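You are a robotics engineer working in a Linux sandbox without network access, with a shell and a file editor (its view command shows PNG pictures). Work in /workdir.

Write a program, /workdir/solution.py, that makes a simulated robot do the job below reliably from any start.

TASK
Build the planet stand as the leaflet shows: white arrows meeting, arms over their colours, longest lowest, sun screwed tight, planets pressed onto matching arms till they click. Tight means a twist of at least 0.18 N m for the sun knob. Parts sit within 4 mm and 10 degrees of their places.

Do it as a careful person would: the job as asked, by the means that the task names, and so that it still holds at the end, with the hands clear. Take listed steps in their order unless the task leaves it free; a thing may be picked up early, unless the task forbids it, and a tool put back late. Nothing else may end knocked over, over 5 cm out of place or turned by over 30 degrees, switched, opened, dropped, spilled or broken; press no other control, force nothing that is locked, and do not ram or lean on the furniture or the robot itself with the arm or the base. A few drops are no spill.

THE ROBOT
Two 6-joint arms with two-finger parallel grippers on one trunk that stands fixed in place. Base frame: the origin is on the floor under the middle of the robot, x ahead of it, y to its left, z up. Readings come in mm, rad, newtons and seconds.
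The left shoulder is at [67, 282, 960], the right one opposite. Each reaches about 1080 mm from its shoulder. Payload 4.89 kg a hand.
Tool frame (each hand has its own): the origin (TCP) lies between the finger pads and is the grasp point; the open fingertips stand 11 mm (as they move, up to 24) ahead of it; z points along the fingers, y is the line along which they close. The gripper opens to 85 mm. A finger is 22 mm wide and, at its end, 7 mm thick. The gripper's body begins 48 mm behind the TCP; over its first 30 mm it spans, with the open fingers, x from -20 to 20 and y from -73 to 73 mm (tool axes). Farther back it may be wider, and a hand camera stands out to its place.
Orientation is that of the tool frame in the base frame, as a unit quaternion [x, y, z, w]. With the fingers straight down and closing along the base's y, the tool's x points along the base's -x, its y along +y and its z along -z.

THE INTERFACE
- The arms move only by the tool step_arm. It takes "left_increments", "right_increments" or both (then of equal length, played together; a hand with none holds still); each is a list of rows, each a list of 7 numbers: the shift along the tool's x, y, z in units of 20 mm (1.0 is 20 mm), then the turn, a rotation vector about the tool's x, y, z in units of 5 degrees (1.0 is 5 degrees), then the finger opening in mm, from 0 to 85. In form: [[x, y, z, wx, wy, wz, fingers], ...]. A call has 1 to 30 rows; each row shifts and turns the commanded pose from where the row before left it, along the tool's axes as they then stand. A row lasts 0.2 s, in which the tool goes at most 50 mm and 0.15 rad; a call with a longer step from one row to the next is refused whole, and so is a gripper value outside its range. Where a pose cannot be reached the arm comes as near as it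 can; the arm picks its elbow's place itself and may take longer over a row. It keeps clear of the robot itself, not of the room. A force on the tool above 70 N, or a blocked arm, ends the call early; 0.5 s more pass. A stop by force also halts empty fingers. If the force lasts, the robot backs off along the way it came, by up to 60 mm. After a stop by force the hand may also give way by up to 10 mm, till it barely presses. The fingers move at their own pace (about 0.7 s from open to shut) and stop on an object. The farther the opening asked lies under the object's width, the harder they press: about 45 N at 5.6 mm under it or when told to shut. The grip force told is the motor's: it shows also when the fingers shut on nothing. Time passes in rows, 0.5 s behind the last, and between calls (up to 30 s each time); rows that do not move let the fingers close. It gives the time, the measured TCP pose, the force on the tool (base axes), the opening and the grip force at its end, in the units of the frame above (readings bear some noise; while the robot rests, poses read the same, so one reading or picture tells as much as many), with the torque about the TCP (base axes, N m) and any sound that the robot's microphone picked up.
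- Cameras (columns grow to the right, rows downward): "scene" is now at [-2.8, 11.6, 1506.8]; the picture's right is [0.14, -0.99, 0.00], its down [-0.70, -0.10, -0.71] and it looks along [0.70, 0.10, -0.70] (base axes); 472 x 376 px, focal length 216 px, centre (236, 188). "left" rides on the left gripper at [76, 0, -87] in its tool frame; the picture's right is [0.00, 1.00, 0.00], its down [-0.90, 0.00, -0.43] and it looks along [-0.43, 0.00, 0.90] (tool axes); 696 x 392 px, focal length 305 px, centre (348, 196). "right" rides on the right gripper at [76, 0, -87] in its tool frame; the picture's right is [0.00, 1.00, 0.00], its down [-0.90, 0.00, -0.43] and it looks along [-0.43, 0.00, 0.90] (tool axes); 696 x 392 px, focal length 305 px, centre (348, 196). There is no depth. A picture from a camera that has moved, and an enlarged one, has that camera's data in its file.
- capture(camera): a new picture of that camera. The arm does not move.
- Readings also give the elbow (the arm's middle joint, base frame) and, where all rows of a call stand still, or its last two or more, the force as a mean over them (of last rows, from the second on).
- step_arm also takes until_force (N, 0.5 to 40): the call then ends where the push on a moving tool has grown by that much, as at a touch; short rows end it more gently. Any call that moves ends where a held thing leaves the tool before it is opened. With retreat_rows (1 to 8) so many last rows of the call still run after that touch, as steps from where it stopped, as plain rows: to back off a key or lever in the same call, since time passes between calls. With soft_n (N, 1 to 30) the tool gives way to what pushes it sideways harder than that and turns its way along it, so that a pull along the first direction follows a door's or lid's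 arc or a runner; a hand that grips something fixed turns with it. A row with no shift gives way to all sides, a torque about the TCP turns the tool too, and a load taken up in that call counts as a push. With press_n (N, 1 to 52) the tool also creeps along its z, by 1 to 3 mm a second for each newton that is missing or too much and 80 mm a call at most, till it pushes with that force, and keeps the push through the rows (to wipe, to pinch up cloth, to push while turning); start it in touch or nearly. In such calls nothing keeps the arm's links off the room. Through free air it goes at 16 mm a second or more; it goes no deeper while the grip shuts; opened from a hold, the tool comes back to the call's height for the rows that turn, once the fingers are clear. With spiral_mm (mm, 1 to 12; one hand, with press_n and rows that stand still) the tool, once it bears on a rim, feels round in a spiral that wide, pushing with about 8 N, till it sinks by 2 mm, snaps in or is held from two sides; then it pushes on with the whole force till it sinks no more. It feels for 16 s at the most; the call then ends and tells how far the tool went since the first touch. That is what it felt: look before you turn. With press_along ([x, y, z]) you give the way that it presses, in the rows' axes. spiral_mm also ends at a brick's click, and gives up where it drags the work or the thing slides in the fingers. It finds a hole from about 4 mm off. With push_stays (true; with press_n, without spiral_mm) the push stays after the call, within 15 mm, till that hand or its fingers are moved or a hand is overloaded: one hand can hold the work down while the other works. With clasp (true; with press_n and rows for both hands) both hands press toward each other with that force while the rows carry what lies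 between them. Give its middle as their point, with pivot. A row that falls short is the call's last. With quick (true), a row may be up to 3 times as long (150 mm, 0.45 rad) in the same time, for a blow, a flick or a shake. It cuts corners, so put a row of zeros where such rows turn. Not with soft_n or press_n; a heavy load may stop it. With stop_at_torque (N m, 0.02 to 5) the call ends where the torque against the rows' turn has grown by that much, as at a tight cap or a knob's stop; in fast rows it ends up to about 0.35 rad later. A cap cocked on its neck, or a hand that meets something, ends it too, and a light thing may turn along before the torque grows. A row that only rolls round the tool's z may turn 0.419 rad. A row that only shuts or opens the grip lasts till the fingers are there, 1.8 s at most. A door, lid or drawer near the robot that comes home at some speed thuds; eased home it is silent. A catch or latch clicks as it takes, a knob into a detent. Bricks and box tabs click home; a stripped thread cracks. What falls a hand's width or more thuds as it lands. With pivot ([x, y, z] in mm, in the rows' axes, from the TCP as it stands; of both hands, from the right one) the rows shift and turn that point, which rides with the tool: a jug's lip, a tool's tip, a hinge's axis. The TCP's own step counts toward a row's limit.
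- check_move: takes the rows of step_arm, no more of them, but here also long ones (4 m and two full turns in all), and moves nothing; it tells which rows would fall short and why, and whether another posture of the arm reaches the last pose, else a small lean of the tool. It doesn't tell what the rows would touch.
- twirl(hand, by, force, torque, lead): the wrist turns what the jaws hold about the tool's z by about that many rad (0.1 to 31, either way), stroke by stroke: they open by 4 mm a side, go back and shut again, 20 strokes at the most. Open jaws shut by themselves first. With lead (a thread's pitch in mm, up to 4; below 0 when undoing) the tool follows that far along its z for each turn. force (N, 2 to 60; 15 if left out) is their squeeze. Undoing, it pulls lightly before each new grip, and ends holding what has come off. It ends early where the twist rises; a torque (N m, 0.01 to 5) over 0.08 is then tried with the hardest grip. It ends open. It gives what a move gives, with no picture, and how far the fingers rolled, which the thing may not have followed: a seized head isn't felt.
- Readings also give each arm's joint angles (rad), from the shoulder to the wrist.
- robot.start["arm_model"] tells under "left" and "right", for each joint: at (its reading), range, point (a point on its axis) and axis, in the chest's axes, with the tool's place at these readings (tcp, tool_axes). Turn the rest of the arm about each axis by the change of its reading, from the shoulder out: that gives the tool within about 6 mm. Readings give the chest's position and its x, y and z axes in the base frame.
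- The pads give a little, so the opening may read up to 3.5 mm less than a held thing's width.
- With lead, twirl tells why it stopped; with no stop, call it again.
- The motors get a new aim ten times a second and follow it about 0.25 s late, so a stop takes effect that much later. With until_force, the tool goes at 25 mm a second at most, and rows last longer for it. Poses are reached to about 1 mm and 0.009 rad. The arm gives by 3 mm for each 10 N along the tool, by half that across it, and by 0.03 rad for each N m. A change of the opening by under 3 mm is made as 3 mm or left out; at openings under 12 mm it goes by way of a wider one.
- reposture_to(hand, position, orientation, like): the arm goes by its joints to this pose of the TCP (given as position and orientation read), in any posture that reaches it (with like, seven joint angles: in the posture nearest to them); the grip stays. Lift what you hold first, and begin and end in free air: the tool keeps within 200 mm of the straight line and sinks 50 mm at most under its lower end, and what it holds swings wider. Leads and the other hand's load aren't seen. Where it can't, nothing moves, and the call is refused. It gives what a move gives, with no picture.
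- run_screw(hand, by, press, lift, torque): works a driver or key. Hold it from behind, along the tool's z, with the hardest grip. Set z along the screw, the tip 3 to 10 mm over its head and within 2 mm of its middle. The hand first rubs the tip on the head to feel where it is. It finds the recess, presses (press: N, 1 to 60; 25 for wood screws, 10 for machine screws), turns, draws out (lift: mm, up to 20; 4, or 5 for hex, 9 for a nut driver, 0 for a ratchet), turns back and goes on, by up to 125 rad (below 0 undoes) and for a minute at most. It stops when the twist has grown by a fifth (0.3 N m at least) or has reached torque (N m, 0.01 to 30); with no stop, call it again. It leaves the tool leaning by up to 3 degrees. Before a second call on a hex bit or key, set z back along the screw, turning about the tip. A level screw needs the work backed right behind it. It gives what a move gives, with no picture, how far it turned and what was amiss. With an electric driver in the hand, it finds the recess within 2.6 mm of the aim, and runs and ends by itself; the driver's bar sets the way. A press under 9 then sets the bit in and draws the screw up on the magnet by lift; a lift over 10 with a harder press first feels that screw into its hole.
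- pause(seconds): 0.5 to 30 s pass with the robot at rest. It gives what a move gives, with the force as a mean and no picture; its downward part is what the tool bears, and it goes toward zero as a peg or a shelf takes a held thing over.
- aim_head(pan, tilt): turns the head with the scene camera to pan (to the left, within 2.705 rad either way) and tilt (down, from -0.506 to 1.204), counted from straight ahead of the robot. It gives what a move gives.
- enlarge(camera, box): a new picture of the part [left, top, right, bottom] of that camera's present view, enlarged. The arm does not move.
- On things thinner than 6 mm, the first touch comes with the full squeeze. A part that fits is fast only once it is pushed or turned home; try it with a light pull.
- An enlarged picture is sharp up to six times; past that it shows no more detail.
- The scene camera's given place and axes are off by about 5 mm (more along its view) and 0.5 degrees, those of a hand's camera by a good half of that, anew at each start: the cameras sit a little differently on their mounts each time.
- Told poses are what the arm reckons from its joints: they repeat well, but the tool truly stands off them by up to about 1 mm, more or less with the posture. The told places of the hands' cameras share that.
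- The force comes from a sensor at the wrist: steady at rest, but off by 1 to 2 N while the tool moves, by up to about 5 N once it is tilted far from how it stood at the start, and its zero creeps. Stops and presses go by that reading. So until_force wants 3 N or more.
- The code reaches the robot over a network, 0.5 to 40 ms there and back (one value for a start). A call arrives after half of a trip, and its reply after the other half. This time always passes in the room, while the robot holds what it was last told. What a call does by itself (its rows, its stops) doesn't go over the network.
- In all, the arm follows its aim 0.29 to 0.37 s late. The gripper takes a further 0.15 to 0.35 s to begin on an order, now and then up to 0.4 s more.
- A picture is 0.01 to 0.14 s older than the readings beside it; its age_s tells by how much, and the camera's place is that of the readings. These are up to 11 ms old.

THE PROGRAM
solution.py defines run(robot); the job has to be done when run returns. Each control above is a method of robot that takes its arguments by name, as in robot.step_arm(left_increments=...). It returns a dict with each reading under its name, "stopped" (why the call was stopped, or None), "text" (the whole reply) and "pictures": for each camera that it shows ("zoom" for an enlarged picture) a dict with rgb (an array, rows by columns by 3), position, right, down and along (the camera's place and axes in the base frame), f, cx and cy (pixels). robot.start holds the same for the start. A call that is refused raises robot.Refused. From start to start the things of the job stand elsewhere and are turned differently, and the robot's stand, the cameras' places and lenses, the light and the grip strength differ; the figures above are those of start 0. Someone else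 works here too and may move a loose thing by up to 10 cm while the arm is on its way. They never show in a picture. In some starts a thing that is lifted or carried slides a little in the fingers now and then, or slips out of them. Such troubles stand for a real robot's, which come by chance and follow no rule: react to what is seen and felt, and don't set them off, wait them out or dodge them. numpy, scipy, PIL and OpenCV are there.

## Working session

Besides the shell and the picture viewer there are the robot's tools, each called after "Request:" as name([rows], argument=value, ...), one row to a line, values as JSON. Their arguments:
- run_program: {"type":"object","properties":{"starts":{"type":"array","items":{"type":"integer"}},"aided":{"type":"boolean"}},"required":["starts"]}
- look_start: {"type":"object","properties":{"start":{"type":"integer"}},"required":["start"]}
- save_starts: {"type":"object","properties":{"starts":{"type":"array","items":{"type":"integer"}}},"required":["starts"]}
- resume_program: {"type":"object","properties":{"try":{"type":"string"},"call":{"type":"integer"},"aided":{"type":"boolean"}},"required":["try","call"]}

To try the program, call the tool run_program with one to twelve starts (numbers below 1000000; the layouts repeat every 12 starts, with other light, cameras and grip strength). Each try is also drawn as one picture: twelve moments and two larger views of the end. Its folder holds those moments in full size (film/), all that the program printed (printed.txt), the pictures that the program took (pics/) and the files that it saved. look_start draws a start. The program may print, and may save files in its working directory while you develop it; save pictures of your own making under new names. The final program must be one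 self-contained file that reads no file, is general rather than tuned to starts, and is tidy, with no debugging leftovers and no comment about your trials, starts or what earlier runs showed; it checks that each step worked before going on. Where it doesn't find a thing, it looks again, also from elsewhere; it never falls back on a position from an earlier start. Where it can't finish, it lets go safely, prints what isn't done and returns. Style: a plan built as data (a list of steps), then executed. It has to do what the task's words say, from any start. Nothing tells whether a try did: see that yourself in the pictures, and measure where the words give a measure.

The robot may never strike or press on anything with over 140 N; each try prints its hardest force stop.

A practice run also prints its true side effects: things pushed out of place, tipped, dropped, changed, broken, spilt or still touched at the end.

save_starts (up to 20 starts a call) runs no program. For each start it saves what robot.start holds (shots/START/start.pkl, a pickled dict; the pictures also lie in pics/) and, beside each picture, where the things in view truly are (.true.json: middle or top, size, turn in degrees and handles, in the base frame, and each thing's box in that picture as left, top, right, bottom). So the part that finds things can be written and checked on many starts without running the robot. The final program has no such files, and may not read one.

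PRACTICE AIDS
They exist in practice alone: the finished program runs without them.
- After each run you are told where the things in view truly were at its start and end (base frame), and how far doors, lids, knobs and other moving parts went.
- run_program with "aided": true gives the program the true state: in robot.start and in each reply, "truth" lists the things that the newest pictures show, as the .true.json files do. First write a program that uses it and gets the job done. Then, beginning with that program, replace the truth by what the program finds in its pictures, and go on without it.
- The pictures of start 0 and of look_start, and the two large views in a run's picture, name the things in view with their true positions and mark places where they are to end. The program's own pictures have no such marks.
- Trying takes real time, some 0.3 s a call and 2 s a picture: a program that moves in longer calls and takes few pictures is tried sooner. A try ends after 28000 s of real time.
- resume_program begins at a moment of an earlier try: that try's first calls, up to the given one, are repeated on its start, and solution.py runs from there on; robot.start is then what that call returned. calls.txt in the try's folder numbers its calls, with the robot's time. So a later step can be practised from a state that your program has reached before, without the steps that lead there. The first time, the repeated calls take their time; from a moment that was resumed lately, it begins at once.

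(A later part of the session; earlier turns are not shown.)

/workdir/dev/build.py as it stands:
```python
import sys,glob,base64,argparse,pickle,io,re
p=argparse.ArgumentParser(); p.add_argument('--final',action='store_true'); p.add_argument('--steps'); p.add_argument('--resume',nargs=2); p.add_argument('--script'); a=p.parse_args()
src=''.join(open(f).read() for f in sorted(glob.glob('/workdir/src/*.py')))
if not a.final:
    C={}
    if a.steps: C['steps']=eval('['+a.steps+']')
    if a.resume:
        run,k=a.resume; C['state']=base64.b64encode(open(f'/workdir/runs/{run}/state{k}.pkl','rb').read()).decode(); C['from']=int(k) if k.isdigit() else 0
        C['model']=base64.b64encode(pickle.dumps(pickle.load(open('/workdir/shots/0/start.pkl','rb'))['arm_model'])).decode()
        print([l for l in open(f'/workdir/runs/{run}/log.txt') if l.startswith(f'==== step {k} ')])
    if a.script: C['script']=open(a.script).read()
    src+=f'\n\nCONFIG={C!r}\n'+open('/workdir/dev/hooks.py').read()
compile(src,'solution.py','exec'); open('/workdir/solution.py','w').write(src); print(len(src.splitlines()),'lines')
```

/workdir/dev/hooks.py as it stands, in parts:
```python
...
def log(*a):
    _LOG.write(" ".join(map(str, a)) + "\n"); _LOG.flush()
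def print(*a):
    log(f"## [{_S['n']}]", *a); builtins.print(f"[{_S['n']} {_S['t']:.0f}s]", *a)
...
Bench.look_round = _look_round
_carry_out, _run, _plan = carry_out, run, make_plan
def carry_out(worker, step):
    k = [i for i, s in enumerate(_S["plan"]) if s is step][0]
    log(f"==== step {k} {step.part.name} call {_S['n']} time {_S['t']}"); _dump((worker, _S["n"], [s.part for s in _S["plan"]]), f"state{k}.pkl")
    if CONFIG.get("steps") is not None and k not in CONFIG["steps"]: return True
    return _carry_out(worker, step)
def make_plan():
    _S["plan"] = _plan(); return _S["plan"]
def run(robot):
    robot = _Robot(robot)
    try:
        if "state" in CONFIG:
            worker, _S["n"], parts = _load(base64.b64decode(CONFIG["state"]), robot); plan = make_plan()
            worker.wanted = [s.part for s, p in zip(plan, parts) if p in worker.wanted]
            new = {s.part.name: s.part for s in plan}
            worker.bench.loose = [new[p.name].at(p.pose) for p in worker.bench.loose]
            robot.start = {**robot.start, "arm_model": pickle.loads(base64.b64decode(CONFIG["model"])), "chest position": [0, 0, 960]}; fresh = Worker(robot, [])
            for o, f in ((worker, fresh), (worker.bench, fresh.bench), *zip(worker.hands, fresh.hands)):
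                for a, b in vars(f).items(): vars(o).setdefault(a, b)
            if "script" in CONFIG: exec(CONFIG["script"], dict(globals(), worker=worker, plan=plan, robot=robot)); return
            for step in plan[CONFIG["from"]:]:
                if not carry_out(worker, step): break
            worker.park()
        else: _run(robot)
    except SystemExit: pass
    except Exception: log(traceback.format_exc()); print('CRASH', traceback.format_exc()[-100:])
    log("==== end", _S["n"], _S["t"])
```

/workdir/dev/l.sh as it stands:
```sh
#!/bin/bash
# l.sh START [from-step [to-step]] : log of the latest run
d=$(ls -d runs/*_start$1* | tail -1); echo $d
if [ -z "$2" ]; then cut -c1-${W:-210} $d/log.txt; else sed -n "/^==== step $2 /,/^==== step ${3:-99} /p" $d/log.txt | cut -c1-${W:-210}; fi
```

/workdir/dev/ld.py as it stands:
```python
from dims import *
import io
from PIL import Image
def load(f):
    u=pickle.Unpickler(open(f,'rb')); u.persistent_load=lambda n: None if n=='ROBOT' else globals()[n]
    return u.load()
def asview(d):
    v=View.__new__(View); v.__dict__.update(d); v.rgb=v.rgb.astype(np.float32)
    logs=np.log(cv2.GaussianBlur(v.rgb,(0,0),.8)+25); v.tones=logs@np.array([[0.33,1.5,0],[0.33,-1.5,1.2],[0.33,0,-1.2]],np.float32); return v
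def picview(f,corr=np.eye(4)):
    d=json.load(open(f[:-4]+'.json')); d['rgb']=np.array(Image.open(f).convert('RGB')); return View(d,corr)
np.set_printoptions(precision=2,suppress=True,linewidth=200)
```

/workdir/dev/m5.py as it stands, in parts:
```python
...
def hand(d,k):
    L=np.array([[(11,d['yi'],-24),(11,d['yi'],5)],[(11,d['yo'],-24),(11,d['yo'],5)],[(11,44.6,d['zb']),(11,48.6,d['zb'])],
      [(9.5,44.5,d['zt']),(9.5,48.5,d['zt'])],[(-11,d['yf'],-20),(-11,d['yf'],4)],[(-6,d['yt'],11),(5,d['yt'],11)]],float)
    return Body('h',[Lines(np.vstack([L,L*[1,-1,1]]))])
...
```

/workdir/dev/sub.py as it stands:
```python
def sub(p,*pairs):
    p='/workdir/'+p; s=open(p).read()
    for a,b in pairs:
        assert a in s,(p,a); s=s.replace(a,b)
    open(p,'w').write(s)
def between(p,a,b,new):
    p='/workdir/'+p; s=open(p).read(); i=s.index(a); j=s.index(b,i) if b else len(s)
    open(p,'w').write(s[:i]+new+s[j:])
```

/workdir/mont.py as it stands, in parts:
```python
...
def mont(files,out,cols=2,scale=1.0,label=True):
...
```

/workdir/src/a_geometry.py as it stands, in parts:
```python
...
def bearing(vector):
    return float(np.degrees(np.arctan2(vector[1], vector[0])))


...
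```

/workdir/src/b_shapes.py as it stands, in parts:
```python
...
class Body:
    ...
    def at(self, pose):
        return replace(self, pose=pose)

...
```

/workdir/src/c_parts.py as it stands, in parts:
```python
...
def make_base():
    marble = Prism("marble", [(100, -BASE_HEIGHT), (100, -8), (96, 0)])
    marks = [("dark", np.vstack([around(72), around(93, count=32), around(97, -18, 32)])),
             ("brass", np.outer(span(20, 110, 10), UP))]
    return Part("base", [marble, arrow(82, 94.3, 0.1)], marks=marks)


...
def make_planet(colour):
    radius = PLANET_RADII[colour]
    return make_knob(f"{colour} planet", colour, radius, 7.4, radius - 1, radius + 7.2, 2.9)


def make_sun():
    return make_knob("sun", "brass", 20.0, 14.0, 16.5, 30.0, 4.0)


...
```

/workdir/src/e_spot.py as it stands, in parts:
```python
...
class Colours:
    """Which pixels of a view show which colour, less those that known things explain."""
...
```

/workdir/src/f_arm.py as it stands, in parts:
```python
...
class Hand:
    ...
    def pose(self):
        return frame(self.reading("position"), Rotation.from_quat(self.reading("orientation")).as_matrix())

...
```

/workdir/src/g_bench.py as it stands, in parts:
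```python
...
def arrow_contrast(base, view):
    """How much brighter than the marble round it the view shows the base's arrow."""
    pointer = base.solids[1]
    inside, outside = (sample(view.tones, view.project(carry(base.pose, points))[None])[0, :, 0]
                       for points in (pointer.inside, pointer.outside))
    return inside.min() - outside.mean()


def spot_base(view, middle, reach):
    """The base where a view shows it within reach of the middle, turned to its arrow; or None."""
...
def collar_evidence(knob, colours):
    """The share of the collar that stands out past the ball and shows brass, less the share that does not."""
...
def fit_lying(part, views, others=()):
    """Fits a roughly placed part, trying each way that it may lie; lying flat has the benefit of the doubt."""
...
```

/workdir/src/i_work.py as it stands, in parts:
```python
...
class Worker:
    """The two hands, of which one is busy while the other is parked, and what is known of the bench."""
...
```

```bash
        shown &= ~hidden(stub, carry(pose, CAMERA_MOUNT[:3, 3]), [body.at(pose @ body.pose) for body in carried] + screens)
        if shown.mean() > 0.4:
            options.append((np.linalg.norm(offset) / 200 - shown.mean() + hand.arm.strain(pose, SLACK) / 5, pose))
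    poses = []
    for cost, pose in sorted(options, key=lambda option: option[0]):
        if cost < np.inf and len(poses) < 2 and all(np.linalg.norm(pose - other) > 35 for other in poses) \\
                and clearance(hand, pose, obstacles, hand.width) > 6:
            poses.append(pose)
    return sorted(poses, key=lambda pose: -np.linalg.norm(pose - above))


def free_round(hand, pose, sun, obstacles):
    """Whether the hand has room to be in this pose on its way round the sun."""
    return hand.arm.strain(pose) + hand.arm.strain(raised(pose, 40)) / 2 < 1.1 \\
        and gaps(hand, pose, obstacles, sun.width, sun.width + PLAY).min() > 6


def free_turn(hand, sun, way, obstacles):
    """By how many degrees, up to 60, the hand can go round the sun this way (1 is counter-clockwise)."""
    return next((angle - 10 for angle in span(10, 60, 10)
                 if not free_round(hand, turned(hand.pose, way * angle * UP, sun.place), sun, obstacles)), 60.0)


def widest_sweep(hand, sun, obstacles):
    """The longest free way round the sun in degrees, and the tool's pose at its clockwise end."""
    sweeps = []
    for (lean, roll), grasp in {grasp.style: grasp for grasp in knob_grasps(sun.width)}.items():
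        if 30 <= lean <= 80 and roll in (0, 180):
            poses = [level(sun.place, spin) @ grasp.pose for spin in span(0, 350, 10)]
            free = [free_round(hand, pose, sun, obstacles) for pose in poses] * 2
            sweeps += [(10.0 * (free[first:first + 25] + [False]).index(False) - 10, pose)
                       for first, pose in enumerate(poses)]
    return max(sweeps, key=lambda sweep: sweep[0])


''')
E
cat > src/i_work.py <<'E'
# --------------------------------------------------------------------------
# Finding, fetching and setting down
# --------------------------------------------------------------------------

GOOD_FIT = 0.45


def extent(part):
    return np.ptp(part.skin, axis=0).max()


def middle_of(part):
    return carry(part.pose, (part.skin.min(0) + part.skin.max(0)) / 2)


def close_ups(hand, part):
    """An enlarged picture of a knob or a ring's hub, and for a long part the whole picture too."""
    if part.knob:
        return [hand.look(middle_of(part), extent(part) + 22)]
    return [hand.look(part.place, part.width + 24)] + ([hand.look()] if part.keyed else [])


class Worker:
    """The two hands, of which one is busy while the other is parked, and what is known of the bench."""

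    def __init__(self, robot, parts):
        self.robot = robot
        self.hands = [Hand(robot, side) for side in ("left", "right")]
        self.bench = Bench()
        self.wanted = list(parts)
        self.scene_correction = np.eye(4)
        self.busy = self.lay = None

    # Moving

    def parking(self, hand):
        return frame((400, np.sign(hand.arm.shoulder[1]) * 410, self.bench.floor + 340 if self.bench.tray else 1090),
                     DOWN)

    def travel(self, hand, target):
        if self.busy not in (None, hand):
            self.park()
        self.busy = hand
        if np.linalg.norm(hand.pose[:3, 3] - target[:3, 3]) < 3 and np.linalg.norm(turn_between(hand.pose, target)) < 2:
            return
        poses = route(hand, target, self.bench.obstacles(), self.bench.floor)
        if poses is None:
            raise Trouble("no free way for the arm")
        stopped = hand.follow(poses)
        hand.check_grip()
        if stopped or np.linalg.norm(hand.pose[:3, 3] - target[:3, 3]) > 20:
            raise Trouble("the arm did not get there")
        hand.settle(target, 2.5)

    def park(self):
        if self.busy is not None:
            self.travel(self.busy, self.parking(self.busy))
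            self.busy = None

    def go_and_look(self, point, distance, subject=(), shunned=()):
        """Takes a hand to where it sees the point, hidden by nothing but the subject; returns that hand."""
        obstacles = self.bench.obstacles()
        screens = [body for body in obstacles if all(body.pose is not part.pose for part in subject)]
        for hand in sorted(self.hands, key=lambda hand: np.linalg.norm(point - hand.arm.shoulder)):
            pose = viewpoint(hand, point, obstacles, screens, distance, shunned)
            if pose is not None:
                self.travel(hand, pose)
                hand.grip(WIDE_OPEN)
                return hand
        raise Trouble("no place to look from")

    # Finding

    def get_ready(self):
        """Parks the hands, checks the cameras and finds what is on the table."""
        bench = self.bench
        for hand in self.hands:
            hand.follow(hand.arm.blend(hand.pose, self.parking(hand)))
            hand.rest()
            hand.calibrate()
        for pan, tilt in ((0.05, 0.74), (0.35, 0.74), (-0.25, 0.74), (0.05, 0.9), (0.05, 0.6)):
            self.robot.aim_head(pan=pan, tilt=tilt)
            first = survey_picture(self.robot, np.eye(4))
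            seen = spot_base(first, (875, 0, USUAL_TABLE_HEIGHT + BASE_HEIGHT), (325, 500))
            if seen is not None:
                break
        else:
            raise Trouble("the base is not to be seen")
        bench.base = seen
        bench.find_fixtures(first, seen)
        if not self.measure_base():
            raise Trouble("the base cannot be made out")
        self.park()
        view = survey_picture(self.robot, np.eye(4))
        shift = bench.base.place - fit_stand(bench.base, [view], (9, 9, 9, 0, 0, 0))[0].place
        first.pose = view.pose = shifted(view.told, shift)
        self.scene_correction = inverse(view.told) @ view.pose
        bench.find_fixtures(first, seen.at(level((*(seen.place + shift)[:2], bench.base.place[2]))))
        bench.loose = bench.spot_parts(view, self.wanted)

    def measure_base(self):
        """Measures the base from close by; tells whether that worked."""
        bench, shunned = self.bench, []
        for _ in range(4):
            hand = self.go_and_look(bench.base.place + 60 * UP, 260, bench.stand(), shunned)
            wide = hand.look()
            shunned.append(wide.pose[:3, 2])
            base = spot_base(wide, bench.base.place, (130, 130))
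            if base is None:
                continue
            rings = [part.at(base.pose @ inverse(bench.base.pose) @ part.pose) for part in bench.built]
            views = [wide, *(hand.look(carry(base.pose, point), size)
                             for point, size in (((0, 0, HEX_HEIGHT), 50), ((0, 80, 0), 70)))]
            base, share = fit_stand(base, views, (2, 2, 2, 0, 0, 1), rings)
            if share > GOOD_FIT and arrow_contrast(base, views[2]) > 0.5:
                bench.move_base(base)
                return True
        return False

    def survey(self):
        """Looks the table over with the scene camera."""
        self.park()
        self.bench.loose = self.bench.spot_parts(survey_picture(self.robot, self.scene_correction), self.wanted)

    def search_round(self, name):
        """Looks for a part with the hands' cameras, place by place."""
        bench = self.bench
        part = next(part for part in self.wanted if part.name == name)
        for place in ((0, -190, 0), (0, 110, 0), (250, -60, 0), (-250, -60, 0), (470, 0, 0), (-470, 0, 0)):
            with suppress(Trouble):
                hand = self.go_and_look(carry(bench.tray.pose, place), 330, [bench.base, *bench.stand(), *bench.loose])
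                found = bench.spot_parts(hand.look(), [part], bench.loose)
                bench.loose += found
                if found:
                    yield

    def searches(self, name):
        """Looks ever more thoroughly for a part, pausing whenever there may be something new."""
        yield
        for _ in range(2):
            self.survey()
            yield
        yield from self.search_round(name)
        self.bench.phantoms = []

    def easiest(self, name):
        """The loose part of this name that has most room round it, or None."""
        def room(part):
            return min(body.distance(part.place[None])[0] for body in (self.bench.base, *self.bench.loose)
                       if body is not part)
        return max((part for part in self.bench.loose if part.name == name), key=room, default=None)

    def locate(self, part):
        """Measures a loose part from close by; None if it is not there."""
        bench, shunned = self.bench, []
        for _ in range(3):
            hand = self.go_and_look(middle_of(part) if part.keyed else part.place, 200, [part], shunned)
            wide = hand.look()
            seen = bench.look_round(wide, part)
            if seen is None:
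                break
            close = hand.look(middle_of(seen) if seen.keyed else seen.place, extent(seen) + 36)
            others = [other for other in bench.loose if other is not part and other.distance(seen.place[None])[0] < 60]
            seen, share = fit_lying(seen, [close], others)
            if share > GOOD_FIT:
                bench.update(part, seen)
                return seen
            shunned.append(wide.pose[:3, 2])
        bench.update(part, None)
        bench.phantoms.append(part)
        return None

    def find(self, name):
        for _ in self.searches(name):
            part = self.easiest(name)
            part = part and self.locate(part)
            if part is not None:
                return part
        raise Trouble(f"the {name} is not to be found")

    def inspect(self, goal):
        """Looks whether a part that is not lying about sits on its post or peg."""
        bench = self.bench
        bench.perched = []
        hand = self.go_and_look(goal.place + goal.way / 2 * UP, 230, bench.stand())
        view = hand.look(goal.place + goal.way / 2 * UP, goal.way + goal.width + 30)
        fits = [fit(goal.at(raised(goal.pose, height)), [view], (1, 1, 2, 3, 3, 2 * goal.keyed), bench.stand())
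                for height in span(0, goal.way, 5)]
        seen, share = max(fits, key=lambda found: found[1] * (found[0].place[2] > goal.place[2] - 3))
        if share > 0.65 and np.linalg.norm(seen.place[:2] - goal.place[:2]) < 4:
            bench.perched = [seen]

    def surroundings(self, part):
        """All but the part, with what it lies on lowered till it just bears it."""
        supports = self.bench.supports()
        sunk = np.clip(min(gap_between(part, support) for support in supports), -5, 0)
        return [body.at(raised(body.pose, sunk)) if body in supports else body for body in self.bench.obstacles(part)]

    # Holding

    def close_in(self, hand, part, grasp):
        """Lowers the open fingers round a part; returns it as seen from just above."""
        hand.opening = part.width + PLAY
        self.travel(hand, raised(part.pose @ grasp, 40))
        spread = (1.5, 1.5, 1.5, 2, 2, 0) if part.knob else (1.5, 1.5, 0.15, 0.1, 0.1, part.keyed)
        seen, share = fit(part, close_ups(hand, part), spread, self.bench.built + [self.bench.post])
        if share < GOOD_FIT or np.linalg.norm(seen.place - part.place) > 6:
            raise Trouble(f"the {part.name} has moved")
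        target = shifted(part.pose @ grasp, seen.place - part.place)
        hand.settle(raised(target, 14), 1.0)
        if hand.move(target, 4, until_force=5):
            if hand.pose[2, 3] > target[2, 3] + 2.5:
                raise Trouble(f"the fingers met something at the {part.name}")
            hand.shift(0.8 * UP)
        return seen

    def take_hold(self, hand, part, grasp):
        seen = self.close_in(hand, part, grasp.pose)
        hand.grip(part.width - 8)
        hand.held = seen.at(inverse(hand.pose) @ seen.pose)
        hand.held.pose[1, 3] = 0
        self.bench.update(part, None)
        self.bench.perched = []
        hand.check_grip()

    def check_hold(self, hand):
        """Measures how the part sits in the fingers; a small change has the benefit of the doubt."""
        hand.check_grip()
        load = hand.load
        views = close_ups(hand, load)
        best, least = None, GOOD_FIT
        for spread in ((1, 1, 0.3, 0.4, 0.4, 1) if load.keyed else (1, 1, 1, 4, 4, 0),
                       (2, 2, 2, 5, 5, 3 * load.keyed), (4, 4, 4, 12, 12, 5 * load.keyed)):
            if least < 0.9:
                seen, share = fit(load, views, spread, self.bench.stand())
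                if share > least:
                    best, least = seen, share + 0.08
        if best is None:
            raise Trouble(f"the {load.name} is not properly in the hand")
        hand.held = best.at(CAMERA_MOUNT @ inverse(views[0].told) @ best.pose)

    def let_go(self, hand, rise=40):
        part = hand.load
        hand.held = None
        hand.grip(part.width + PLAY)
        hand.shift(rise * UP)
        return part

    def set_down(self, hand, goal):
        """Lays the held part on the tray, placed and turned to suit the way to its goal."""
        onward = placing_costs(goal, self.bench.obstacles())
        laid = choose_resting_pose(hand, self.hands, self.lay, self.bench, onward)
        if laid is None:
            raise Trouble(f"no room to lay the {goal.name} down")
        target = laid.pose @ inverse(hand.held.pose)
        self.travel(hand, raised(target, 30))
        hand.move(raised(target, -8), 5, until_force=4)
        hand.check_grip()
        self.bench.update(None, self.let_go(hand))

    def fetch(self, goal):
        """Takes the part in a grasp that will do for its goal, laying it down on the way if need be."""
        for relays in range(4):
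            part = self.lay = self.find(goal.name)
            obstacles = self.surroundings(part)
            cost, hand, grasp = choose_grasp(part, self.hands, obstacles, placing_costs(goal, obstacles))
            direct = cost < 9 + 3 * relays
            if not direct:
                cost, hand, grasp = choose_grasp(part, self.hands, obstacles)
            if hand is None:
                raise Trouble(f"the {part.name} cannot be grasped where it lies")
            self.take_hold(hand, part, grasp)
            hand.shift(40 * UP, 10)
            self.check_hold(hand)
            if direct and placing_pose(hand, goal, self.bench.obstacles()) is not None:
                return hand
            self.set_down(hand, goal)
        raise Trouble(f"no grasp takes the {goal.name} to its place")

    def take_perched(self, goal):
        """Takes hold of the part that sits on its post or peg."""
        part = self.bench.perched[0]
        obstacles = self.bench.obstacles(part)

        def onward(hand, grasp):
            return awkwardness(hand, shifted(part.pose, goal.place - part.place) @ grasp.pose, goal, obstacles)

        _, hand, grasp = choose_grasp(part, self.hands, obstacles, onward)
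        if hand is None:
            raise Trouble(f"the {part.name} cannot be grasped where it sits")
        self.take_hold(hand, part, grasp)
        return hand


E
cat > src/j_steps.py <<'E'
# --------------------------------------------------------------------------
# Putting parts in place
# --------------------------------------------------------------------------

GIVE = np.array([0.15, 0.15, 0.35])
CLICK_FORCES = (14, 19, 24, 30)
SNUG_TWIST, TIGHT_TWIST = 0.28, 0.45
LAST_STROKE = 25.0


def above(hand, goal):
    """How far the held part is above its goal."""
    return hand.load.place[2] - goal.place[2]


def tool_for(hand, goal):
    """The tool's pose with which the held part would be at its goal."""
    load = hand.load
    axes = goal.pose[:3, :3] if goal.keyed else turn(swing(load.pose[:3, 2], goal.pose[:3, 2])) @ load.pose[:3, :3]
    return frame(goal.place, axes) @ inverse(hand.held.pose)


def ease(hand):
    """Gives way to what pushes the hand."""
    hand.shift(GIVE * (hand.feel() - hand.zero))


def line_up(worker, hand, goal, holder_name):
    """Brings the held part over the post or peg that is to take it; returns the goal as measured from there."""
    bench = worker.bench
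    holder = next(body for body in bench.stand() if body.name == holder_name)
    pose = placing_pose(hand, goal, bench.obstacles())
    if pose is None:
        raise Trouble(f"the {goal.name} cannot be put in place as it is held")
    tip = goal.place + (goal.way - goal.depth) * UP
    screens, views = [part for part in bench.built if part is not holder], []
    for stop in sighting_poses(hand, raised(pose, goal.way + HOVER), tip, bench.obstacles(), screens):
        worker.travel(hand, stop)
        views.append(hand.look(tip - 4 * UP, 44))
        views[-1].blockers.append(hand.load)
    spread = (1.2, 1.2, 0.5, 0, 0, 0) if holder_name == "post" else (0.8, 0.8, 1, 0, 1, 2.5)
    seen, share = fit(holder, views, spread, screens)
    if share < GOOD_FIT:
        raise Trouble(f"the {holder.name} is not where it should be")
    shift = carry(seen.pose @ inverse(holder.pose), tip) - tip
    goal = goal.at(shifted(goal.pose, shift))
    worker.travel(hand, raised(shifted(pose, shift), goal.way + HOVER))
    worker.check_hold(hand)
    if placing_pose(hand, goal, bench.obstacles()) is None:
        raise Trouble(f"the {goal.name} has slid in the fingers")
    hand.settle(raised(tool_for(hand, goal), goal.way + 4), 0.4)
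    return goal


def slide_to(worker, hand, goal, height):
    """Moves a part along its post to a height above its goal; where it binds, eases and levels it."""
    way = np.sign(height - above(hand, goal) + 1e-6) if height else -1
    for _ in range(8):
        hand.shift((height - above(hand, goal) + 3 * way) * UP, 5, until_force=6)
        hand.check_grip()
        if way * (height - above(hand, goal)) < 3.5:
            return
        ease(hand)
        worker.check_hold(hand)
        hand.move(tool_for(hand, goal.at(frame(hand.load.place, goal.pose[:3, :3]))))
    raise Trouble(f"the {goal.name} binds")


def slide_on(worker, hand, goal):
    """Takes a ring down the post till it bears on what is below."""
    hand.zero = hand.feel()
    slide_to(worker, hand, goal, 0)
    if above(hand, goal) < -6:
        raise Trouble(f"the {goal.name} has gone down past its place")
    worker.let_go(hand, goal.way + 25)


def lower_knob(hand, goal):
    """Lowers a knob till it bears inside its bore, feeling round for the bore if the tip misses it."""
    hand.zero = hand.feel()
    hand.shift(-(above(hand, goal) + 2) * UP, 2, until_force=4)
    if above(hand, goal) > goal.way - 2:
        hand.press(6, 3, spiral_mm=4)
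    else:
        hand.press(6)
    hand.check_grip()
    if above(hand, goal) > goal.way - 2:
        raise Trouble(f"the {goal.name} does not find its seat")


def is_fast(hand):
    """Tries the held part with a light pull."""
    start = hand.pose[2, 3]
    hand.shift(6.5 * UP, 2)
    hand.check_grip()
    if hand.pose[2, 3] > start + 1.5:
        return False
    hand.shift(-4 * UP)
    return True


def press_on(worker, hand, goal):
    """Presses a planet onto its peg, harder and harder till it clicks."""
    hand.heard = ""
    lower_knob(hand, goal)
    for force in CLICK_FORCES:
        if "snap" not in hand.heard:
            hand.press(force, 6)
    hand.check_grip()
    ease(hand)
    if "snap" not in hand.heard and not is_fast(hand):
        raise Trouble(f"the {goal.name} has not clicked")
    worker.let_go(hand)


def go_round(hand, pose, axis, first, last):
    """Takes the tool round an upright axis from one angle to another, both counted from the pose."""
    angles = np.linspace(first, last, int(abs(last - first) / 8) + 2)
    hand.follow([turned(pose, angle * UP, axis) for angle in angles[1:]])


def catch_thread(hand, goal, obstacles):
    """Sets the sun on the post and turns it till the thread holds it."""
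    go_round(hand, hand.pose, goal.place, 0, free_turn(hand, goal, 1, obstacles))
    hand.settle(raised(tool_for(hand, goal), goal.way + 3), 0.4)
    lower_knob(hand, goal)
    go_round(hand, hand.pose, hand.load.place, 0, -free_turn(hand, goal, -1, obstacles))
    if not is_fast(hand):
        raise Trouble("the thread has not caught the sun")


def stroke(hand, end, sun, angle, squeeze):
    """Goes back with open fingers and turns the sun clockwise by the angle; returns the twist that it then took."""
    go_round(hand, end, sun.place, 0, angle)
    hand.settle(turned(end, angle * UP, sun.place), 0.5)
    hand.grip(sun.width - squeeze)
    if hand.width < sun.width - 2.5 - squeeze / 3:
        raise Trouble("the sun is not between the fingers")
    go_round(hand, end, sun.place, angle, 0)
    twist = hand.twist(sun.place)
    hand.grip(sun.width + PLAY)
    return twist - hand.twist(sun.place)


def screw_on(worker, hand, goal):
    """Runs the sun down in long, light strokes and tightens it in short, firm ones, which the hand's give limits."""
    bench = worker.bench
    obstacles = bench.obstacles()
    if above(hand, goal) > goal.way:
        catch_thread(hand, goal, obstacles)
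    sun = goal.at(level(worker.let_go(hand).place))
    bench.perched = [sun]
    sweep, end = widest_sweep(hand, sun, obstacles)
    if sweep < LAST_STROKE:
        raise Trouble("no room to turn the sun")
    sun = worker.close_in(hand, sun, inverse(sun.pose) @ end)
    end, height, twist, snug = hand.pose, sun.place[2] - goal.place[2], 0.0, False
    while twist < TIGHT_TWIST:
        if height < -4:
            raise Trouble("the sun does not get tight")
        angle, squeeze = (LAST_STROKE, 8) if snug else (sweep, 4)
        twist = stroke(hand, end, sun, angle, squeeze)
        snug = twist > SNUG_TWIST - 0.1 * snug
        drop = THREAD_PITCH * angle / 360
        end, height = raised(end, -drop if height > 0 else 0), height - drop
    hand.shift(40 * UP)
    bench.perched = []


# --------------------------------------------------------------------------
# The plan
# --------------------------------------------------------------------------

ATTEMPTS = 6


@dataclass
class Step:
    """A part, posed in the base's frame, what takes it, and how it is put there."""
    part: Part
    holder: str
    put: Callable


def make_plan():
    def placed(part, place, way, yaw=0.0):
        return replace(part, pose=level(place, yaw), way=way)

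    def ring(part, underside, yaw=0.0):
        return Step(placed(part, (underside + part.depth) * UP, POST_HEIGHT - underside, yaw), "post", slide_on)

    plan, planets = [ring(make_dial(), 0)], []
    for index, colour in enumerate(sorted(ARM_LENGTHS, key=ARM_LENGTHS.get, reverse=True)):
        arm = ring(make_arm(colour), 13 + 20 * index, SECTORS[colour])
        plan += [arm, ring(make_spacer(), 23 + 20 * index)]
        planet = make_planet(colour)
        place = carry(arm.part.pose, (ARM_LENGTHS[colour], 0, BOSS_TOP + planet.depth))
        planets.insert(0, Step(placed(planet, place, PEG_TOP - BOSS_TOP), arm.part.name, press_on))
    sun = make_sun()
    plan.append(Step(placed(sun, (HEX_HEIGHT + sun.depth) * UP, POST_HEIGHT - HEX_HEIGHT), "post", screw_on))
    return plan + planets


def get_clear(worker, goal):
    """After a trouble: lifts the busy hand out of the work, and lays down what it still holds."""
    hand = worker.busy
    if hand is None:
        return
    hand.rest(3)
    on_axis = hand.held is not None and np.linalg.norm(hand.load.place[:2] - goal.place[:2]) < 12
    if hand.holds() and on_axis and above(hand, goal) < goal.way + 8:
        try:
            slide_to(worker, hand, goal, goal.way + HOVER)
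        except Trouble:
            hand.held = None
            hand.grip(goal.width + PLAY)
    if not hand.holds():
        hand.held = None
        hand.grip(max(hand.opening, goal.width + PLAY))
    hand.shift(np.clip(worker.bench.floor + 200 - hand.pose[2, 3], 0, 150 if on_axis else 50) * UP, until_force=12)
    if hand.held is not None:
        with suppress(Trouble):
            worker.check_hold(hand)
        worker.set_down(hand, goal)


def take_stock(worker, step):
    """Before a new attempt: measures the base again and looks whether a lost part is on its post or peg."""
    bench, name = worker.bench, step.part.name
    worker.measure_base()
    if sum(part.name == name for part in bench.loose) < sum(part.name == name for part in worker.wanted):
        worker.inspect(step.part.at(bench.base.pose @ step.part.pose))


def carry_out(worker, step):
    """Tries a step till it is done; tells whether it is."""
    bench = worker.bench
    for attempt in range(ATTEMPTS):
        try:
            if attempt:
                take_stock(worker, step)
            goal = step.part.at(bench.base.pose @ step.part.pose)
            if bench.perched:
                step.put(worker, worker.take_perched(goal), goal)
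            else:
                hand = worker.fetch(goal)
                step.put(worker, hand, line_up(worker, hand, goal, step.holder))
            bench.built.append(goal)
            worker.wanted.remove(step.part)
            return True
        except Trouble as trouble:
            print(f"{step.part.name}: {trouble}")
        for _ in range(3):
            with suppress(Trouble):
                get_clear(worker, step.part.at(bench.base.pose @ step.part.pose))
                break
        else:
            return False
    return False


def run(robot):
    plan = make_plan()
    worker = Worker(robot, [step.part for step in plan])
    try:
        worker.get_ready()
        for step in plan:
            if not carry_out(worker, step) and step.holder == "post":
                break
        worker.park()
    except Trouble as trouble:
        print(trouble)
    print("Not done: " + ", ".join(part.name for part in worker.wanted) if worker.wanted else "The stand is built.")
E
python3 - <<'E'
import sys; sys.path.insert(0,'/workdir/dev')
from sub import *
sub('src/a_geometry.py',('from dataclasses import','from collections.abc import Callable\nfrom contextlib import suppress\nfrom dataclasses import'))
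sub('src/f_arm.py',('''    def look(self''','''    def check_grip(self):
        if self.held is not None and not self.holds():
            raise Trouble(f"the {self.held.name} has slipped out of the fingers")

    def look(self'''))
sub('dev/hooks.py',('def _spot_parts(s, view, parts):\n    r = _spot(s, view, parts)','def _spot_parts(s, view, parts, *a):\n    r = _spot(s, view, parts, *a)'))
E
python3 dev/build.py && python3 - <<'E'
import sys; sys.path.insert(0,'/workdir/dev')
from ld import *
import os; os.chdir('/workdir')
for r in('016_start0','016_start2','016_start8'):
    s,v,parts=load(f'runs/{r}/survey19.pkl'); v=asview(v); t=time.time()
    b=spot_base(v,(875,0,774),(325,500)); print(r,b.place,bearing(b.pose[:3,0]),arrow_contrast(b,v),s.base.place,time.time()-t)
    for k in('001','002','003','004'):
      if os.path.exists(f'runs/{r}/fits/{k}.pkl'):
        n,body,views,a,res=load(f'runs/{r}/fits/{k}.pkl')
        if n=='fit_stand' and len(views)==3:
            w=asview(views[0]); b=spot_base(w,body.place,(130,130)); print('  close',b and (b.place,bearing(b.pose[:3,0]),arrow_contrast(b,w)),res[0].place)
for f in sorted(glob.glob('runs/0[12]*/fits/*.pkl')):
    if not glob.glob(f[:-4]+'_locate_*planet*')+glob.glob(f[:-4]+'_locate_sun*'): continue
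    n,body,views,a,res=load(f); views=[asview(v) for v in views]
    p=(make_sun() if body.name=='sun' else make_planet(body.name.split()[0])).at(body.pose)
    s,q=fit_lying(p,views); print(f,body.name,s.pose[:3,2],res[0].pose[:3,2],round(q,2),round(collar_evidence(s,Colours(views[0])),2))
E
```

```text
1931 lines
016_start0 [859.32  84.28 773.58] 89.99999999999999 0.98862934 [859.76  84.01 773.26] 0.2697329521179199
016_start2 [857.99 -15.72 774.1 ] 89.99999999999999 0.88285875 [860.41 -15.77 771.91] 0.2472844123840332
016_start8 [910.8  133.67 771.58] 89.99999999999999 0.97923183 [909.64 133.44 772.56] 0.2606368064880371Traceback (most recent call last):
  File "<stdin>", line 16, in <module>
  File "/workdir/src/g_bench.py", line 175, in fit_lying
    colours = Colours(views[0], others)
  File "/workdir/src/e_spot.py", line 29, in __init__
    for body in (*known, *view.blockers):
                          ^^^^^^^^^^^^^
AttributeError: 'View' object has no attribute 'blockers'
```

```bash
cd /workdir && sed -i "s/v=View.__new__(View); v.__dict__.update(d);/v=View.__new__(View); v.blockers=[]; v.__dict__.update(d);/" dev/ld.py && python3 - <<'E'
import sys; sys.path.insert(0,'/workdir/dev')
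from ld import *
import os; os.chdir('/workdir')
for r in('016_start0','016_start2','016_start8'):
    for f in sorted(glob.glob(f'runs/{r}/fits/00*.pkl')):
        n,body,views,a,res=load(f)
        if len(views)==3:
            w=asview(views[0]); b=spot_base(w,body.place,(130,130)); print(r,'close',b and (b.place,bearing(b.pose[:3,0]),arrow_contrast(b,w)),res[0].place)
for f in sorted(glob.glob('runs/0[12]*/fits/*.pkl')):
    if not glob.glob(f[:-4]+'_locate_*planet*')+glob.glob(f[:-4]+'_locate_sun*'): continue
    n,body,views,a,res=load(f); views=[asview(v) for v in views]
    p=(make_sun() if body.name=='sun' else make_planet(body.name.split()[0])).at(body.pose)
    s,q=fit_lying(p,views); print(f,body.name,s.pose[:3,2],res[0].pose[:3,2],round(q,2),round(collar_evidence(s,Colours(views[0])),2))
E
```

```text
016_start0 close (array([860.09,  83.35, 771.69]), 89.00000000000001, np.float32(0.91343594)) [859.76  84.01 773.26]
016_start2 close (array([860.69, -15.51, 770.12]), 89.00000000000001, np.float32(0.9150853)) [860.41 -15.77 771.91]
016_start8 close (array([910.44, 132.43, 771.04]), 89.99999999999999, np.float32(0.91838026)) [909.64 133.44 772.56]
runs/014_start0/fits/028.pkl blue planet [-1.    0.    0.03] [-1.    0.    0.01] 0.88 0.47
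runs/016_start0/fits/082.pkl sun [ 0.07 -0.97  0.22] [-0.03 -0.95  0.32] 0.84 0.58
runs/017_start0/fits/002.pkl sun [ 0.07 -0.97  0.22] [ 0.01 -0.97  0.25] 0.86 0.58
runs/018_start0/fits/002.pkl sun [ 0.07 -0.97  0.22] [-0.04 -0.94  0.34] 0.86 0.58
runs/019_start0/fits/002.pkl sun [ 0.07 -0.97  0.23] [ 0.07 -0.97  0.23] 0.87 0.58
runs/021_start0/fits/002.pkl grey planet [0.85 0.52 0.13] [0.85 0.52 0.13] 0.78 0.22
runs/021_start0/fits/009.pkl green planet [ 0.76 -0.63  0.14] [ 0.76 -0.63  0.14] 0.9 0.58
runs/021_start0/fits/015.pkl red planet [-0.22  0.93  0.31] [ 0.14 -0.99  0.  ] 0.84 0.28
runs/022_start0/fits/002.pkl sun [ 0.07 -0.97  0.22] [ 0.07 -0.97  0.22] 0.87 0.58
```

```bash
cd /workdir && python3 - <<'E'
import sys; sys.path.insert(0,'/workdir/dev')
from sub import *
sub('dev/hooks.py',('''            worker.bench.loose = [new[p.name].at(p.pose) for p in worker.bench.loose]
''','''            worker.bench.loose = [new[p.name].at(p.pose) for p in worker.bench.loose]
            worker.bench.built = [replace(new[p.name], pose=p.pose, way=p.way) for p in worker.bench.built]
            worker.bench.base = make_base().at(worker.bench.base.pose)
'''),
('''_carry_out, _run''','''_stroke = stroke
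def stroke(*a):
    r = _stroke(*a); log(f"   stroke {a[3]:.0f} twist {r:.2f}"); return r
_slide = slide_to
def slide_to(worker, hand, goal, height):
    _slide(worker, hand, goal, height); log("   slid", goal.name, hand.load.place - goal.place)
_carry_out, _run'''),
('''    return _carry_out(worker, step)''','''    return _carry_out(worker, step)
_ready = Worker.get_ready
def _get_ready(s):
    _ready(s); log("   base", s.bench.base.place, round(bearing(s.bench.base.pose[:3, 0]), 1), "tray", s.bench.tray.place, [b.name for b in s.bench.room])
Worker.get_ready = _get_ready'''))
E
python3 dev/build.py --resume 016_start0 11
```

```text
['==== step 11 sun call 314 time 458.5\n']
1943 lines
```

Request:
resume_program(try="016_start0", call=314)

```text
start 0: the program ran to its end; ended at 842 s after 191 calls; force stops 0; side effects: none; picture: runs/025_start0/film.png
truly, at the start (base frame, mm): zodiac dial middle [861.0, 295.0, 755.0], turned -8.0 degrees; blue planet arm middle [768.0, -117.0, 764.0], turned 91.0 degrees; brass spacer middle [699.0, -225.0, 754.0], turned 130.0 degrees; orange planet arm middle [882.0, -161.0, 764.0], turned -94.0 degrees; brass spacer middle [993.0, -338.0, 745.0], turned 138.0 degrees; red planet arm middle [661.0, 45.0, 764.0], turned 169.0 degrees; brass spacer middle [926.0, -294.0, 754.0], turned 18.0 degrees; green planet arm middle [690.0, 205.0, 764.0], turned 96.0 degrees; brass spacer middle [698.0, -90.0, 754.0], turned 161.0 degrees; grey planet arm middle [938.0, -114.0, 764.0], turned -75.0 degrees; brass spacer middle [773.0, -249.0, 754.0], turned 114.0 degrees; blue planet middle [681.0, 424.0, 765.0], turned -90.0 degrees; orange planet middle [893.0, 531.0, 757.0], turned 67.0 degrees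; green planet middle [862.0, 493.0, 762.0], turned 3.0 degrees; grey planet middle [893.0, 423.0, 760.0], turned -149.0 degrees; sun knob middle [686.0, 335.0, 768.0], turned 95.0 degrees
truly, at the end (base frame, mm): zodiac dial middle [860.0, 84.0, 779.0], turned -90.0 degrees; blue planet arm middle [861.0, 141.0, 801.0], turned 90.0 degrees; brass spacer middle [861.0, 84.0, 880.0], turned -66.0 degrees; orange planet arm middle [902.0, 60.0, 821.0], turned -30.0 degrees; brass spacer middle [860.0, 84.0, 820.0], turned 166.0 degrees; red planet arm middle [826.0, 64.0, 840.0], turned -150.0 degrees; brass spacer middle [861.0, 84.0, 840.0], turned 62.0 degrees; green planet arm middle [889.0, 99.0, 860.0], turned 29.0 degrees; brass spacer middle [861.0, 83.0, 801.0], turned 26.0 degrees; grey planet arm middle [860.0, 60.0, 880.0], turned -91.0 degrees; blue planet middle [680.0, 424.0, 765.0], turned -90.0 degrees; orange planet middle [893.0, 531.0, 757.0], turned 67.0 degrees; red planet middle [789.0, 490.0, 761.0], turned -78.0 degrees; green planet middle [862.0, 493.0, 762.0], turned 3.0 degrees; grey planet middle [894.0, 422.0, 760.0], turned -149.0 degrees; sun knob middle [861.0, 84.0, 910.0], turned 24.0 degrees
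[493 827s] sun: the sun does not get tight
[495 830s] sun: no free way for the arm
[497 832s] sun: no free way for the arm
[499 834s] sun: no free way for the arm
[501 837s] sun: no free way for the arm
[503 839s] sun: no free way for the arm
[505 842s] CRASH  in travel
    raise Trouble("no free way for the arm")
<run_path>.Trouble: no free way for the arm
```

```bash
cd /workdir; W=150 dev/l.sh 0 | grep -E "====|##|stroke [0-9]|grasp|line_up .* q=|heard|Error|spiral" | cut -c1-160
```

```text
==== step 11 sun call 314 time 0
   grasp sun 1.14 left (70, 180) 1.8s
   fit5 line_up post q=0.64 at [861.1   84.43 773.51] d [1.34 0.42 0.25] rot [-0.  0.  0.] tilt 0.0 yaw 90.0
   stroke 170 twist 0.02
   stroke 170 twist 0.04
   stroke 170 twist 0.06
   stroke 170 twist 0.01
   stroke 170 twist 0.02
   stroke 170 twist 0.02
   stroke 170 twist 0.02
   stroke 170 twist 0.01
   stroke 170 twist 0.00
   stroke 170 twist 0.03
   stroke 170 twist 0.06
   stroke 170 twist 0.01
   stroke 170 twist 0.13
   stroke 170 twist 0.24
   stroke 170 twist 0.19
   stroke 170 twist 0.20
   stroke 170 twist 0.14
   stroke 170 twist 0.15
## [493] sun: the sun does not get tight
## [495] sun: no free way for the arm
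## [497] sun: no free way for the arm
## [499] sun: no free way for the arm
## [501] sun: no free way for the arm
## [503] sun: no free way for the arm
## [505] CRASH  in travel
==== end 505 841.8
```

```bash
cd /workdir && W=150 dev/l.sh 0 | sed -n '/line_up post/,/stroke 170/p' | cut -c1-150; W=130 dev/l.sh 0 | grep -B9 -E "twist 0.(24|14)" | cut -c1-130;  python3 - <<'E'
import sys; sys.path.insert(0,'dev')
from ld import *
fs=sorted(glob.glob('runs/025_start0/fits/*.jpg'))[-3:]
print(fs)
mont([cv2.imread(f) for f in fs],'v/a.png',2)
D=np.loadtxt('runs/025_start0/ft.txt'); D=D[D[:,2]==0]; print(Rotation.from_quat(D[-30,6:10]).as_matrix())
E
```

```text
   fit5 line_up post q=0.64 at [861.1   84.43 773.51] d [1.34 0.42 0.25] rot [-0.  0.  0.] tilt 0.0 yaw 90.0
331 487s l travel<line_up n=1  851.3 87.8 948.5 F 0.3 -5.7 6.0 T 0.51 0.94 0.87 w 39.1  
   fit6 check_hold sun q=0.94 at [861.19  84.61 944.45] d [-0.01 -0.49  0.44] rot [-0.03  0.05 -0.  ] tilt 0.2 yaw 44.7
333 488s l settle<line_up n=1  851.5 86.7 937.0 F 0.7 -5.7 6.0 T 0.5 0.94 0.86 w 39.1  
334 489s l settle<line_up n=1  851.1 86.8 936.9 F 0.7 -5.4 5.5 T 0.48 0.91 0.8 w 39.1  
335 491s l go_round<catch_thread<screw_on n=7  852.9 78.9 937.2 F 0.2 -4.4 2.2 T -0.04 0.35 0.52 w 39.1  
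336 492s l settle<catch_thread n=1  852.9 78.7 935.6 F 0.7 -4.1 2.0 T -0.06 0.34 0.54 w 39.1  
337 493s l settle<catch_thread n=1  851.9 77.8 936.6 F 0.6 -4.5 2.1 T -0.03 0.35 0.59 w 39.1  
338 494s l settle<catch_thread n=1  853.1 79.1 936.2 F 0.6 -4.1 2.2 T -0.05 0.36 0.54 w 39.1  
339 495s l rest<feel<lower_knob<catch_thread n=3  853.0 79.0 936.2 F 0.4 -4.3 2.2 T -0.05 0.36 0.54 w 39.1  
340 497s l shift<lower_knob n=9 {'until_force': 4} 852.7 79.3 930.3 F 0.5 -5.0 1.6 T 0.01 0.32 0.59 w 39.1 stopped in row 5 (left hand): FORCE 
341 498s l rest<press<lower_knob<catch_thread n=5 {'press_n': 8.2} 852.4 79.1 928.0 F 1.0 -4.3 7.3 T 0.0 0.38 0.6 w 39.1  
342 501s l go_round<catch_thread<screw_on n=8  851.1 89.1 928.0 F -2.4 -5.8 11.2 T 0.68 0.94 0.86 w 39.1  
343 502s l shift<is_fast n=4  851.2 89.1 928.1 F -3.2 -5.0 0.5 T 0.74 0.88 0.87 w 39.1  
344 503s l shift<is_fast n=1  851.1 89.1 928.0 F -2.9 -4.9 7.6 T 0.72 0.96 0.87 w 39.1  
345 504s l rest<grip<let_go<screw_on n=1  852.3 89.1 928.0 F 0.2 -5.7 6.9 T 0.65 0.89 0.81 w 50.4  
346 505s l shift<let_go n=2  852.2 89.3 968.5 F -0.3 -5.2 6.7 T 0.63 0.84 0.76 w 50.4  
347 511s l travel<close_in<screw_on n=22  861.0 89.3 972.6 F -0.5 -0.2 2.2 T 0.16 -0.05 0.05 w 50.4  
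   fit7 close_in sun q=0.96 at [860.09  84.   922.55] d [-0.27 -0.79 -0.87] rot [-0.83  0.23 -0.  ] tilt 0.9 yaw -0.0
349 512s l settle<close_in n=2  861.8 89.4 945.5 F -0.8 -0.2 2.2 T 0.17 -0.09 0.11 w 50.4  
350 514s l close_in<screw_on n=4 {'until_force': 5} 860.8 89.3 932.1 F -0.3 -0.1 1.9 T 0.17 -0.01 0.06 w 50.4  
351 519s l go_round<stroke<stroke n=22  859.2 79.7 932.2 F 0.5 -0.8 0.1 T 0.08 0.07 0.04 w 50.4  
352 520s l settle<stroke n=1  858.4 78.6 932.0 F 0.7 -0.7 0.4 T 0.04 0.08 0.03 w 50.4  
353 521s l rest<grip<stroke<stroke n=1  857.5 79.1 932.4 F -3.8 0.3 1.9 T 0.06 0.04 0.03 w 39.1  
354 526s l go_round<stroke<stroke n=22  861.6 90.4 931.8 F -2.9 4.8 2.5 T 0.22 -0.1 0.09 w 38.9  
355 528s l rest<feel<twist<stroke n=3  861.6 90.4 931.8 F -2.7 4.5 2.2 T 0.22 -0.07 0.08 w 38.9  
356 529s l rest<grip<stroke<stroke n=1  861.6 90.5 931.8 F -0.8 -0.2 2.2 T 0.18 -0.07 0.08 w 49.7  
357 530s l rest<feel<twist<stroke n=3  861.6 90.5 931.8 F -0.8 -0.2 2.5 T 0.2 -0.08 0.08 w 49.7  
   stroke 170 twist 0.02
453 742s l rest<feel<twist<stroke n=3  861.9 88.6 925.1 F -0.6 -0.2 1.1 T 0.11 -0.05 0.05 w 49.7  
   stroke 170 twist 0.13
454 747s l go_round<stroke<stroke n=22  858.1 78.9 924.4 F 0.6 -0.7 -0.9 T 0.14 0.03 0.05 w 49.7  
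455 748s l settle<stroke n=1  858.2 78.9 925.7 F 0.9 -0.7 -0.7 T 0.11 0.08 0.07 w 49.7  
456 749s l rest<grip<stroke<stroke n=1  858.2 78.8 925.7 F -3.2 0.4 -0.4 T 0.07 0.05 0.05 w 39.6  
457 754s l go_round<stroke<stroke n=22  862.2 89.3 925.2 F 0.5 0.6 1.9 T 0.11 -0.01 0.28 w 39.1  
458 756s l rest<feel<twist<stroke n=3  862.2 89.3 925.2 F -1.3 0.1 1.6 T 0.1 -0.04 0.29 w 39.1  
459 757s l rest<grip<stroke<stroke n=1  862.2 89.2 925.2 F -0.5 0.3 1.5 T 0.08 -0.04 0.07 w 49.9  
460 758s l rest<feel<twist<stroke n=3  862.2 89.2 925.2 F -0.3 0.3 1.7 T 0.11 -0.01 0.05 w 49.9  
   stroke 170 twist 0.24
--
478 798s l go_round<stroke<stroke n=22  857.9 78.4 925.0 F 1.0 -0.8 -0.8 T 0.12 0.08 0.07 w 49.9  
479 799s l settle<stroke n=1  858.0 78.6 925.0 F 1.1 -0.6 -0.2 T 0.08 0.11 0.07 w 49.9  
480 800s l settle<stroke n=1  859.1 79.7 925.8 F 0.5 -1.4 -0.4 T 0.2 0.03 0.04 w 49.9  
481 800s l settle<stroke n=1  857.9 78.6 926.0 F 1.1 -1.1 -0.3 T 0.14 0.09 0.08 w 49.9  
482 802s l rest<grip<stroke<stroke n=1  857.8 78.6 926.1 F 1.6 -0.9 -0.3 T 0.11 0.1 0.09 w 38.9  
483 807s l go_round<stroke<stroke n=22  862.0 89.1 925.3 F 0.2 1.0 1.8 T 0.09 0.15 0.22 w 39.1  
484 808s l rest<feel<twist<stroke n=3  862.0 89.1 925.3 F 0.6 0.5 1.8 T 0.07 0.15 0.17 w 39.1  
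485 810s l rest<grip<stroke<stroke n=1  862.0 89.1 925.3 F 0.0 0.4 1.4 T 0.04 0.03 0.02 w 49.9  
486 811s l rest<feel<twist<stroke n=3  862.0 89.1 925.3 F -0.1 0.6 1.4 T 0.01 0.03 0.03 w 49.9  
   stroke 170 twist 0.14
['runs/025_start0/fits/005_line_up_post.jpg', 'runs/025_start0/fits/006_check_hold_sun.jpg', 'runs/025_start0/fits/007_close_in_sun.jpg']
[[ 0.22  0.97 -0.12]
 [ 0.84 -0.26 -0.48]
 [-0.5   0.   -0.87]]
```

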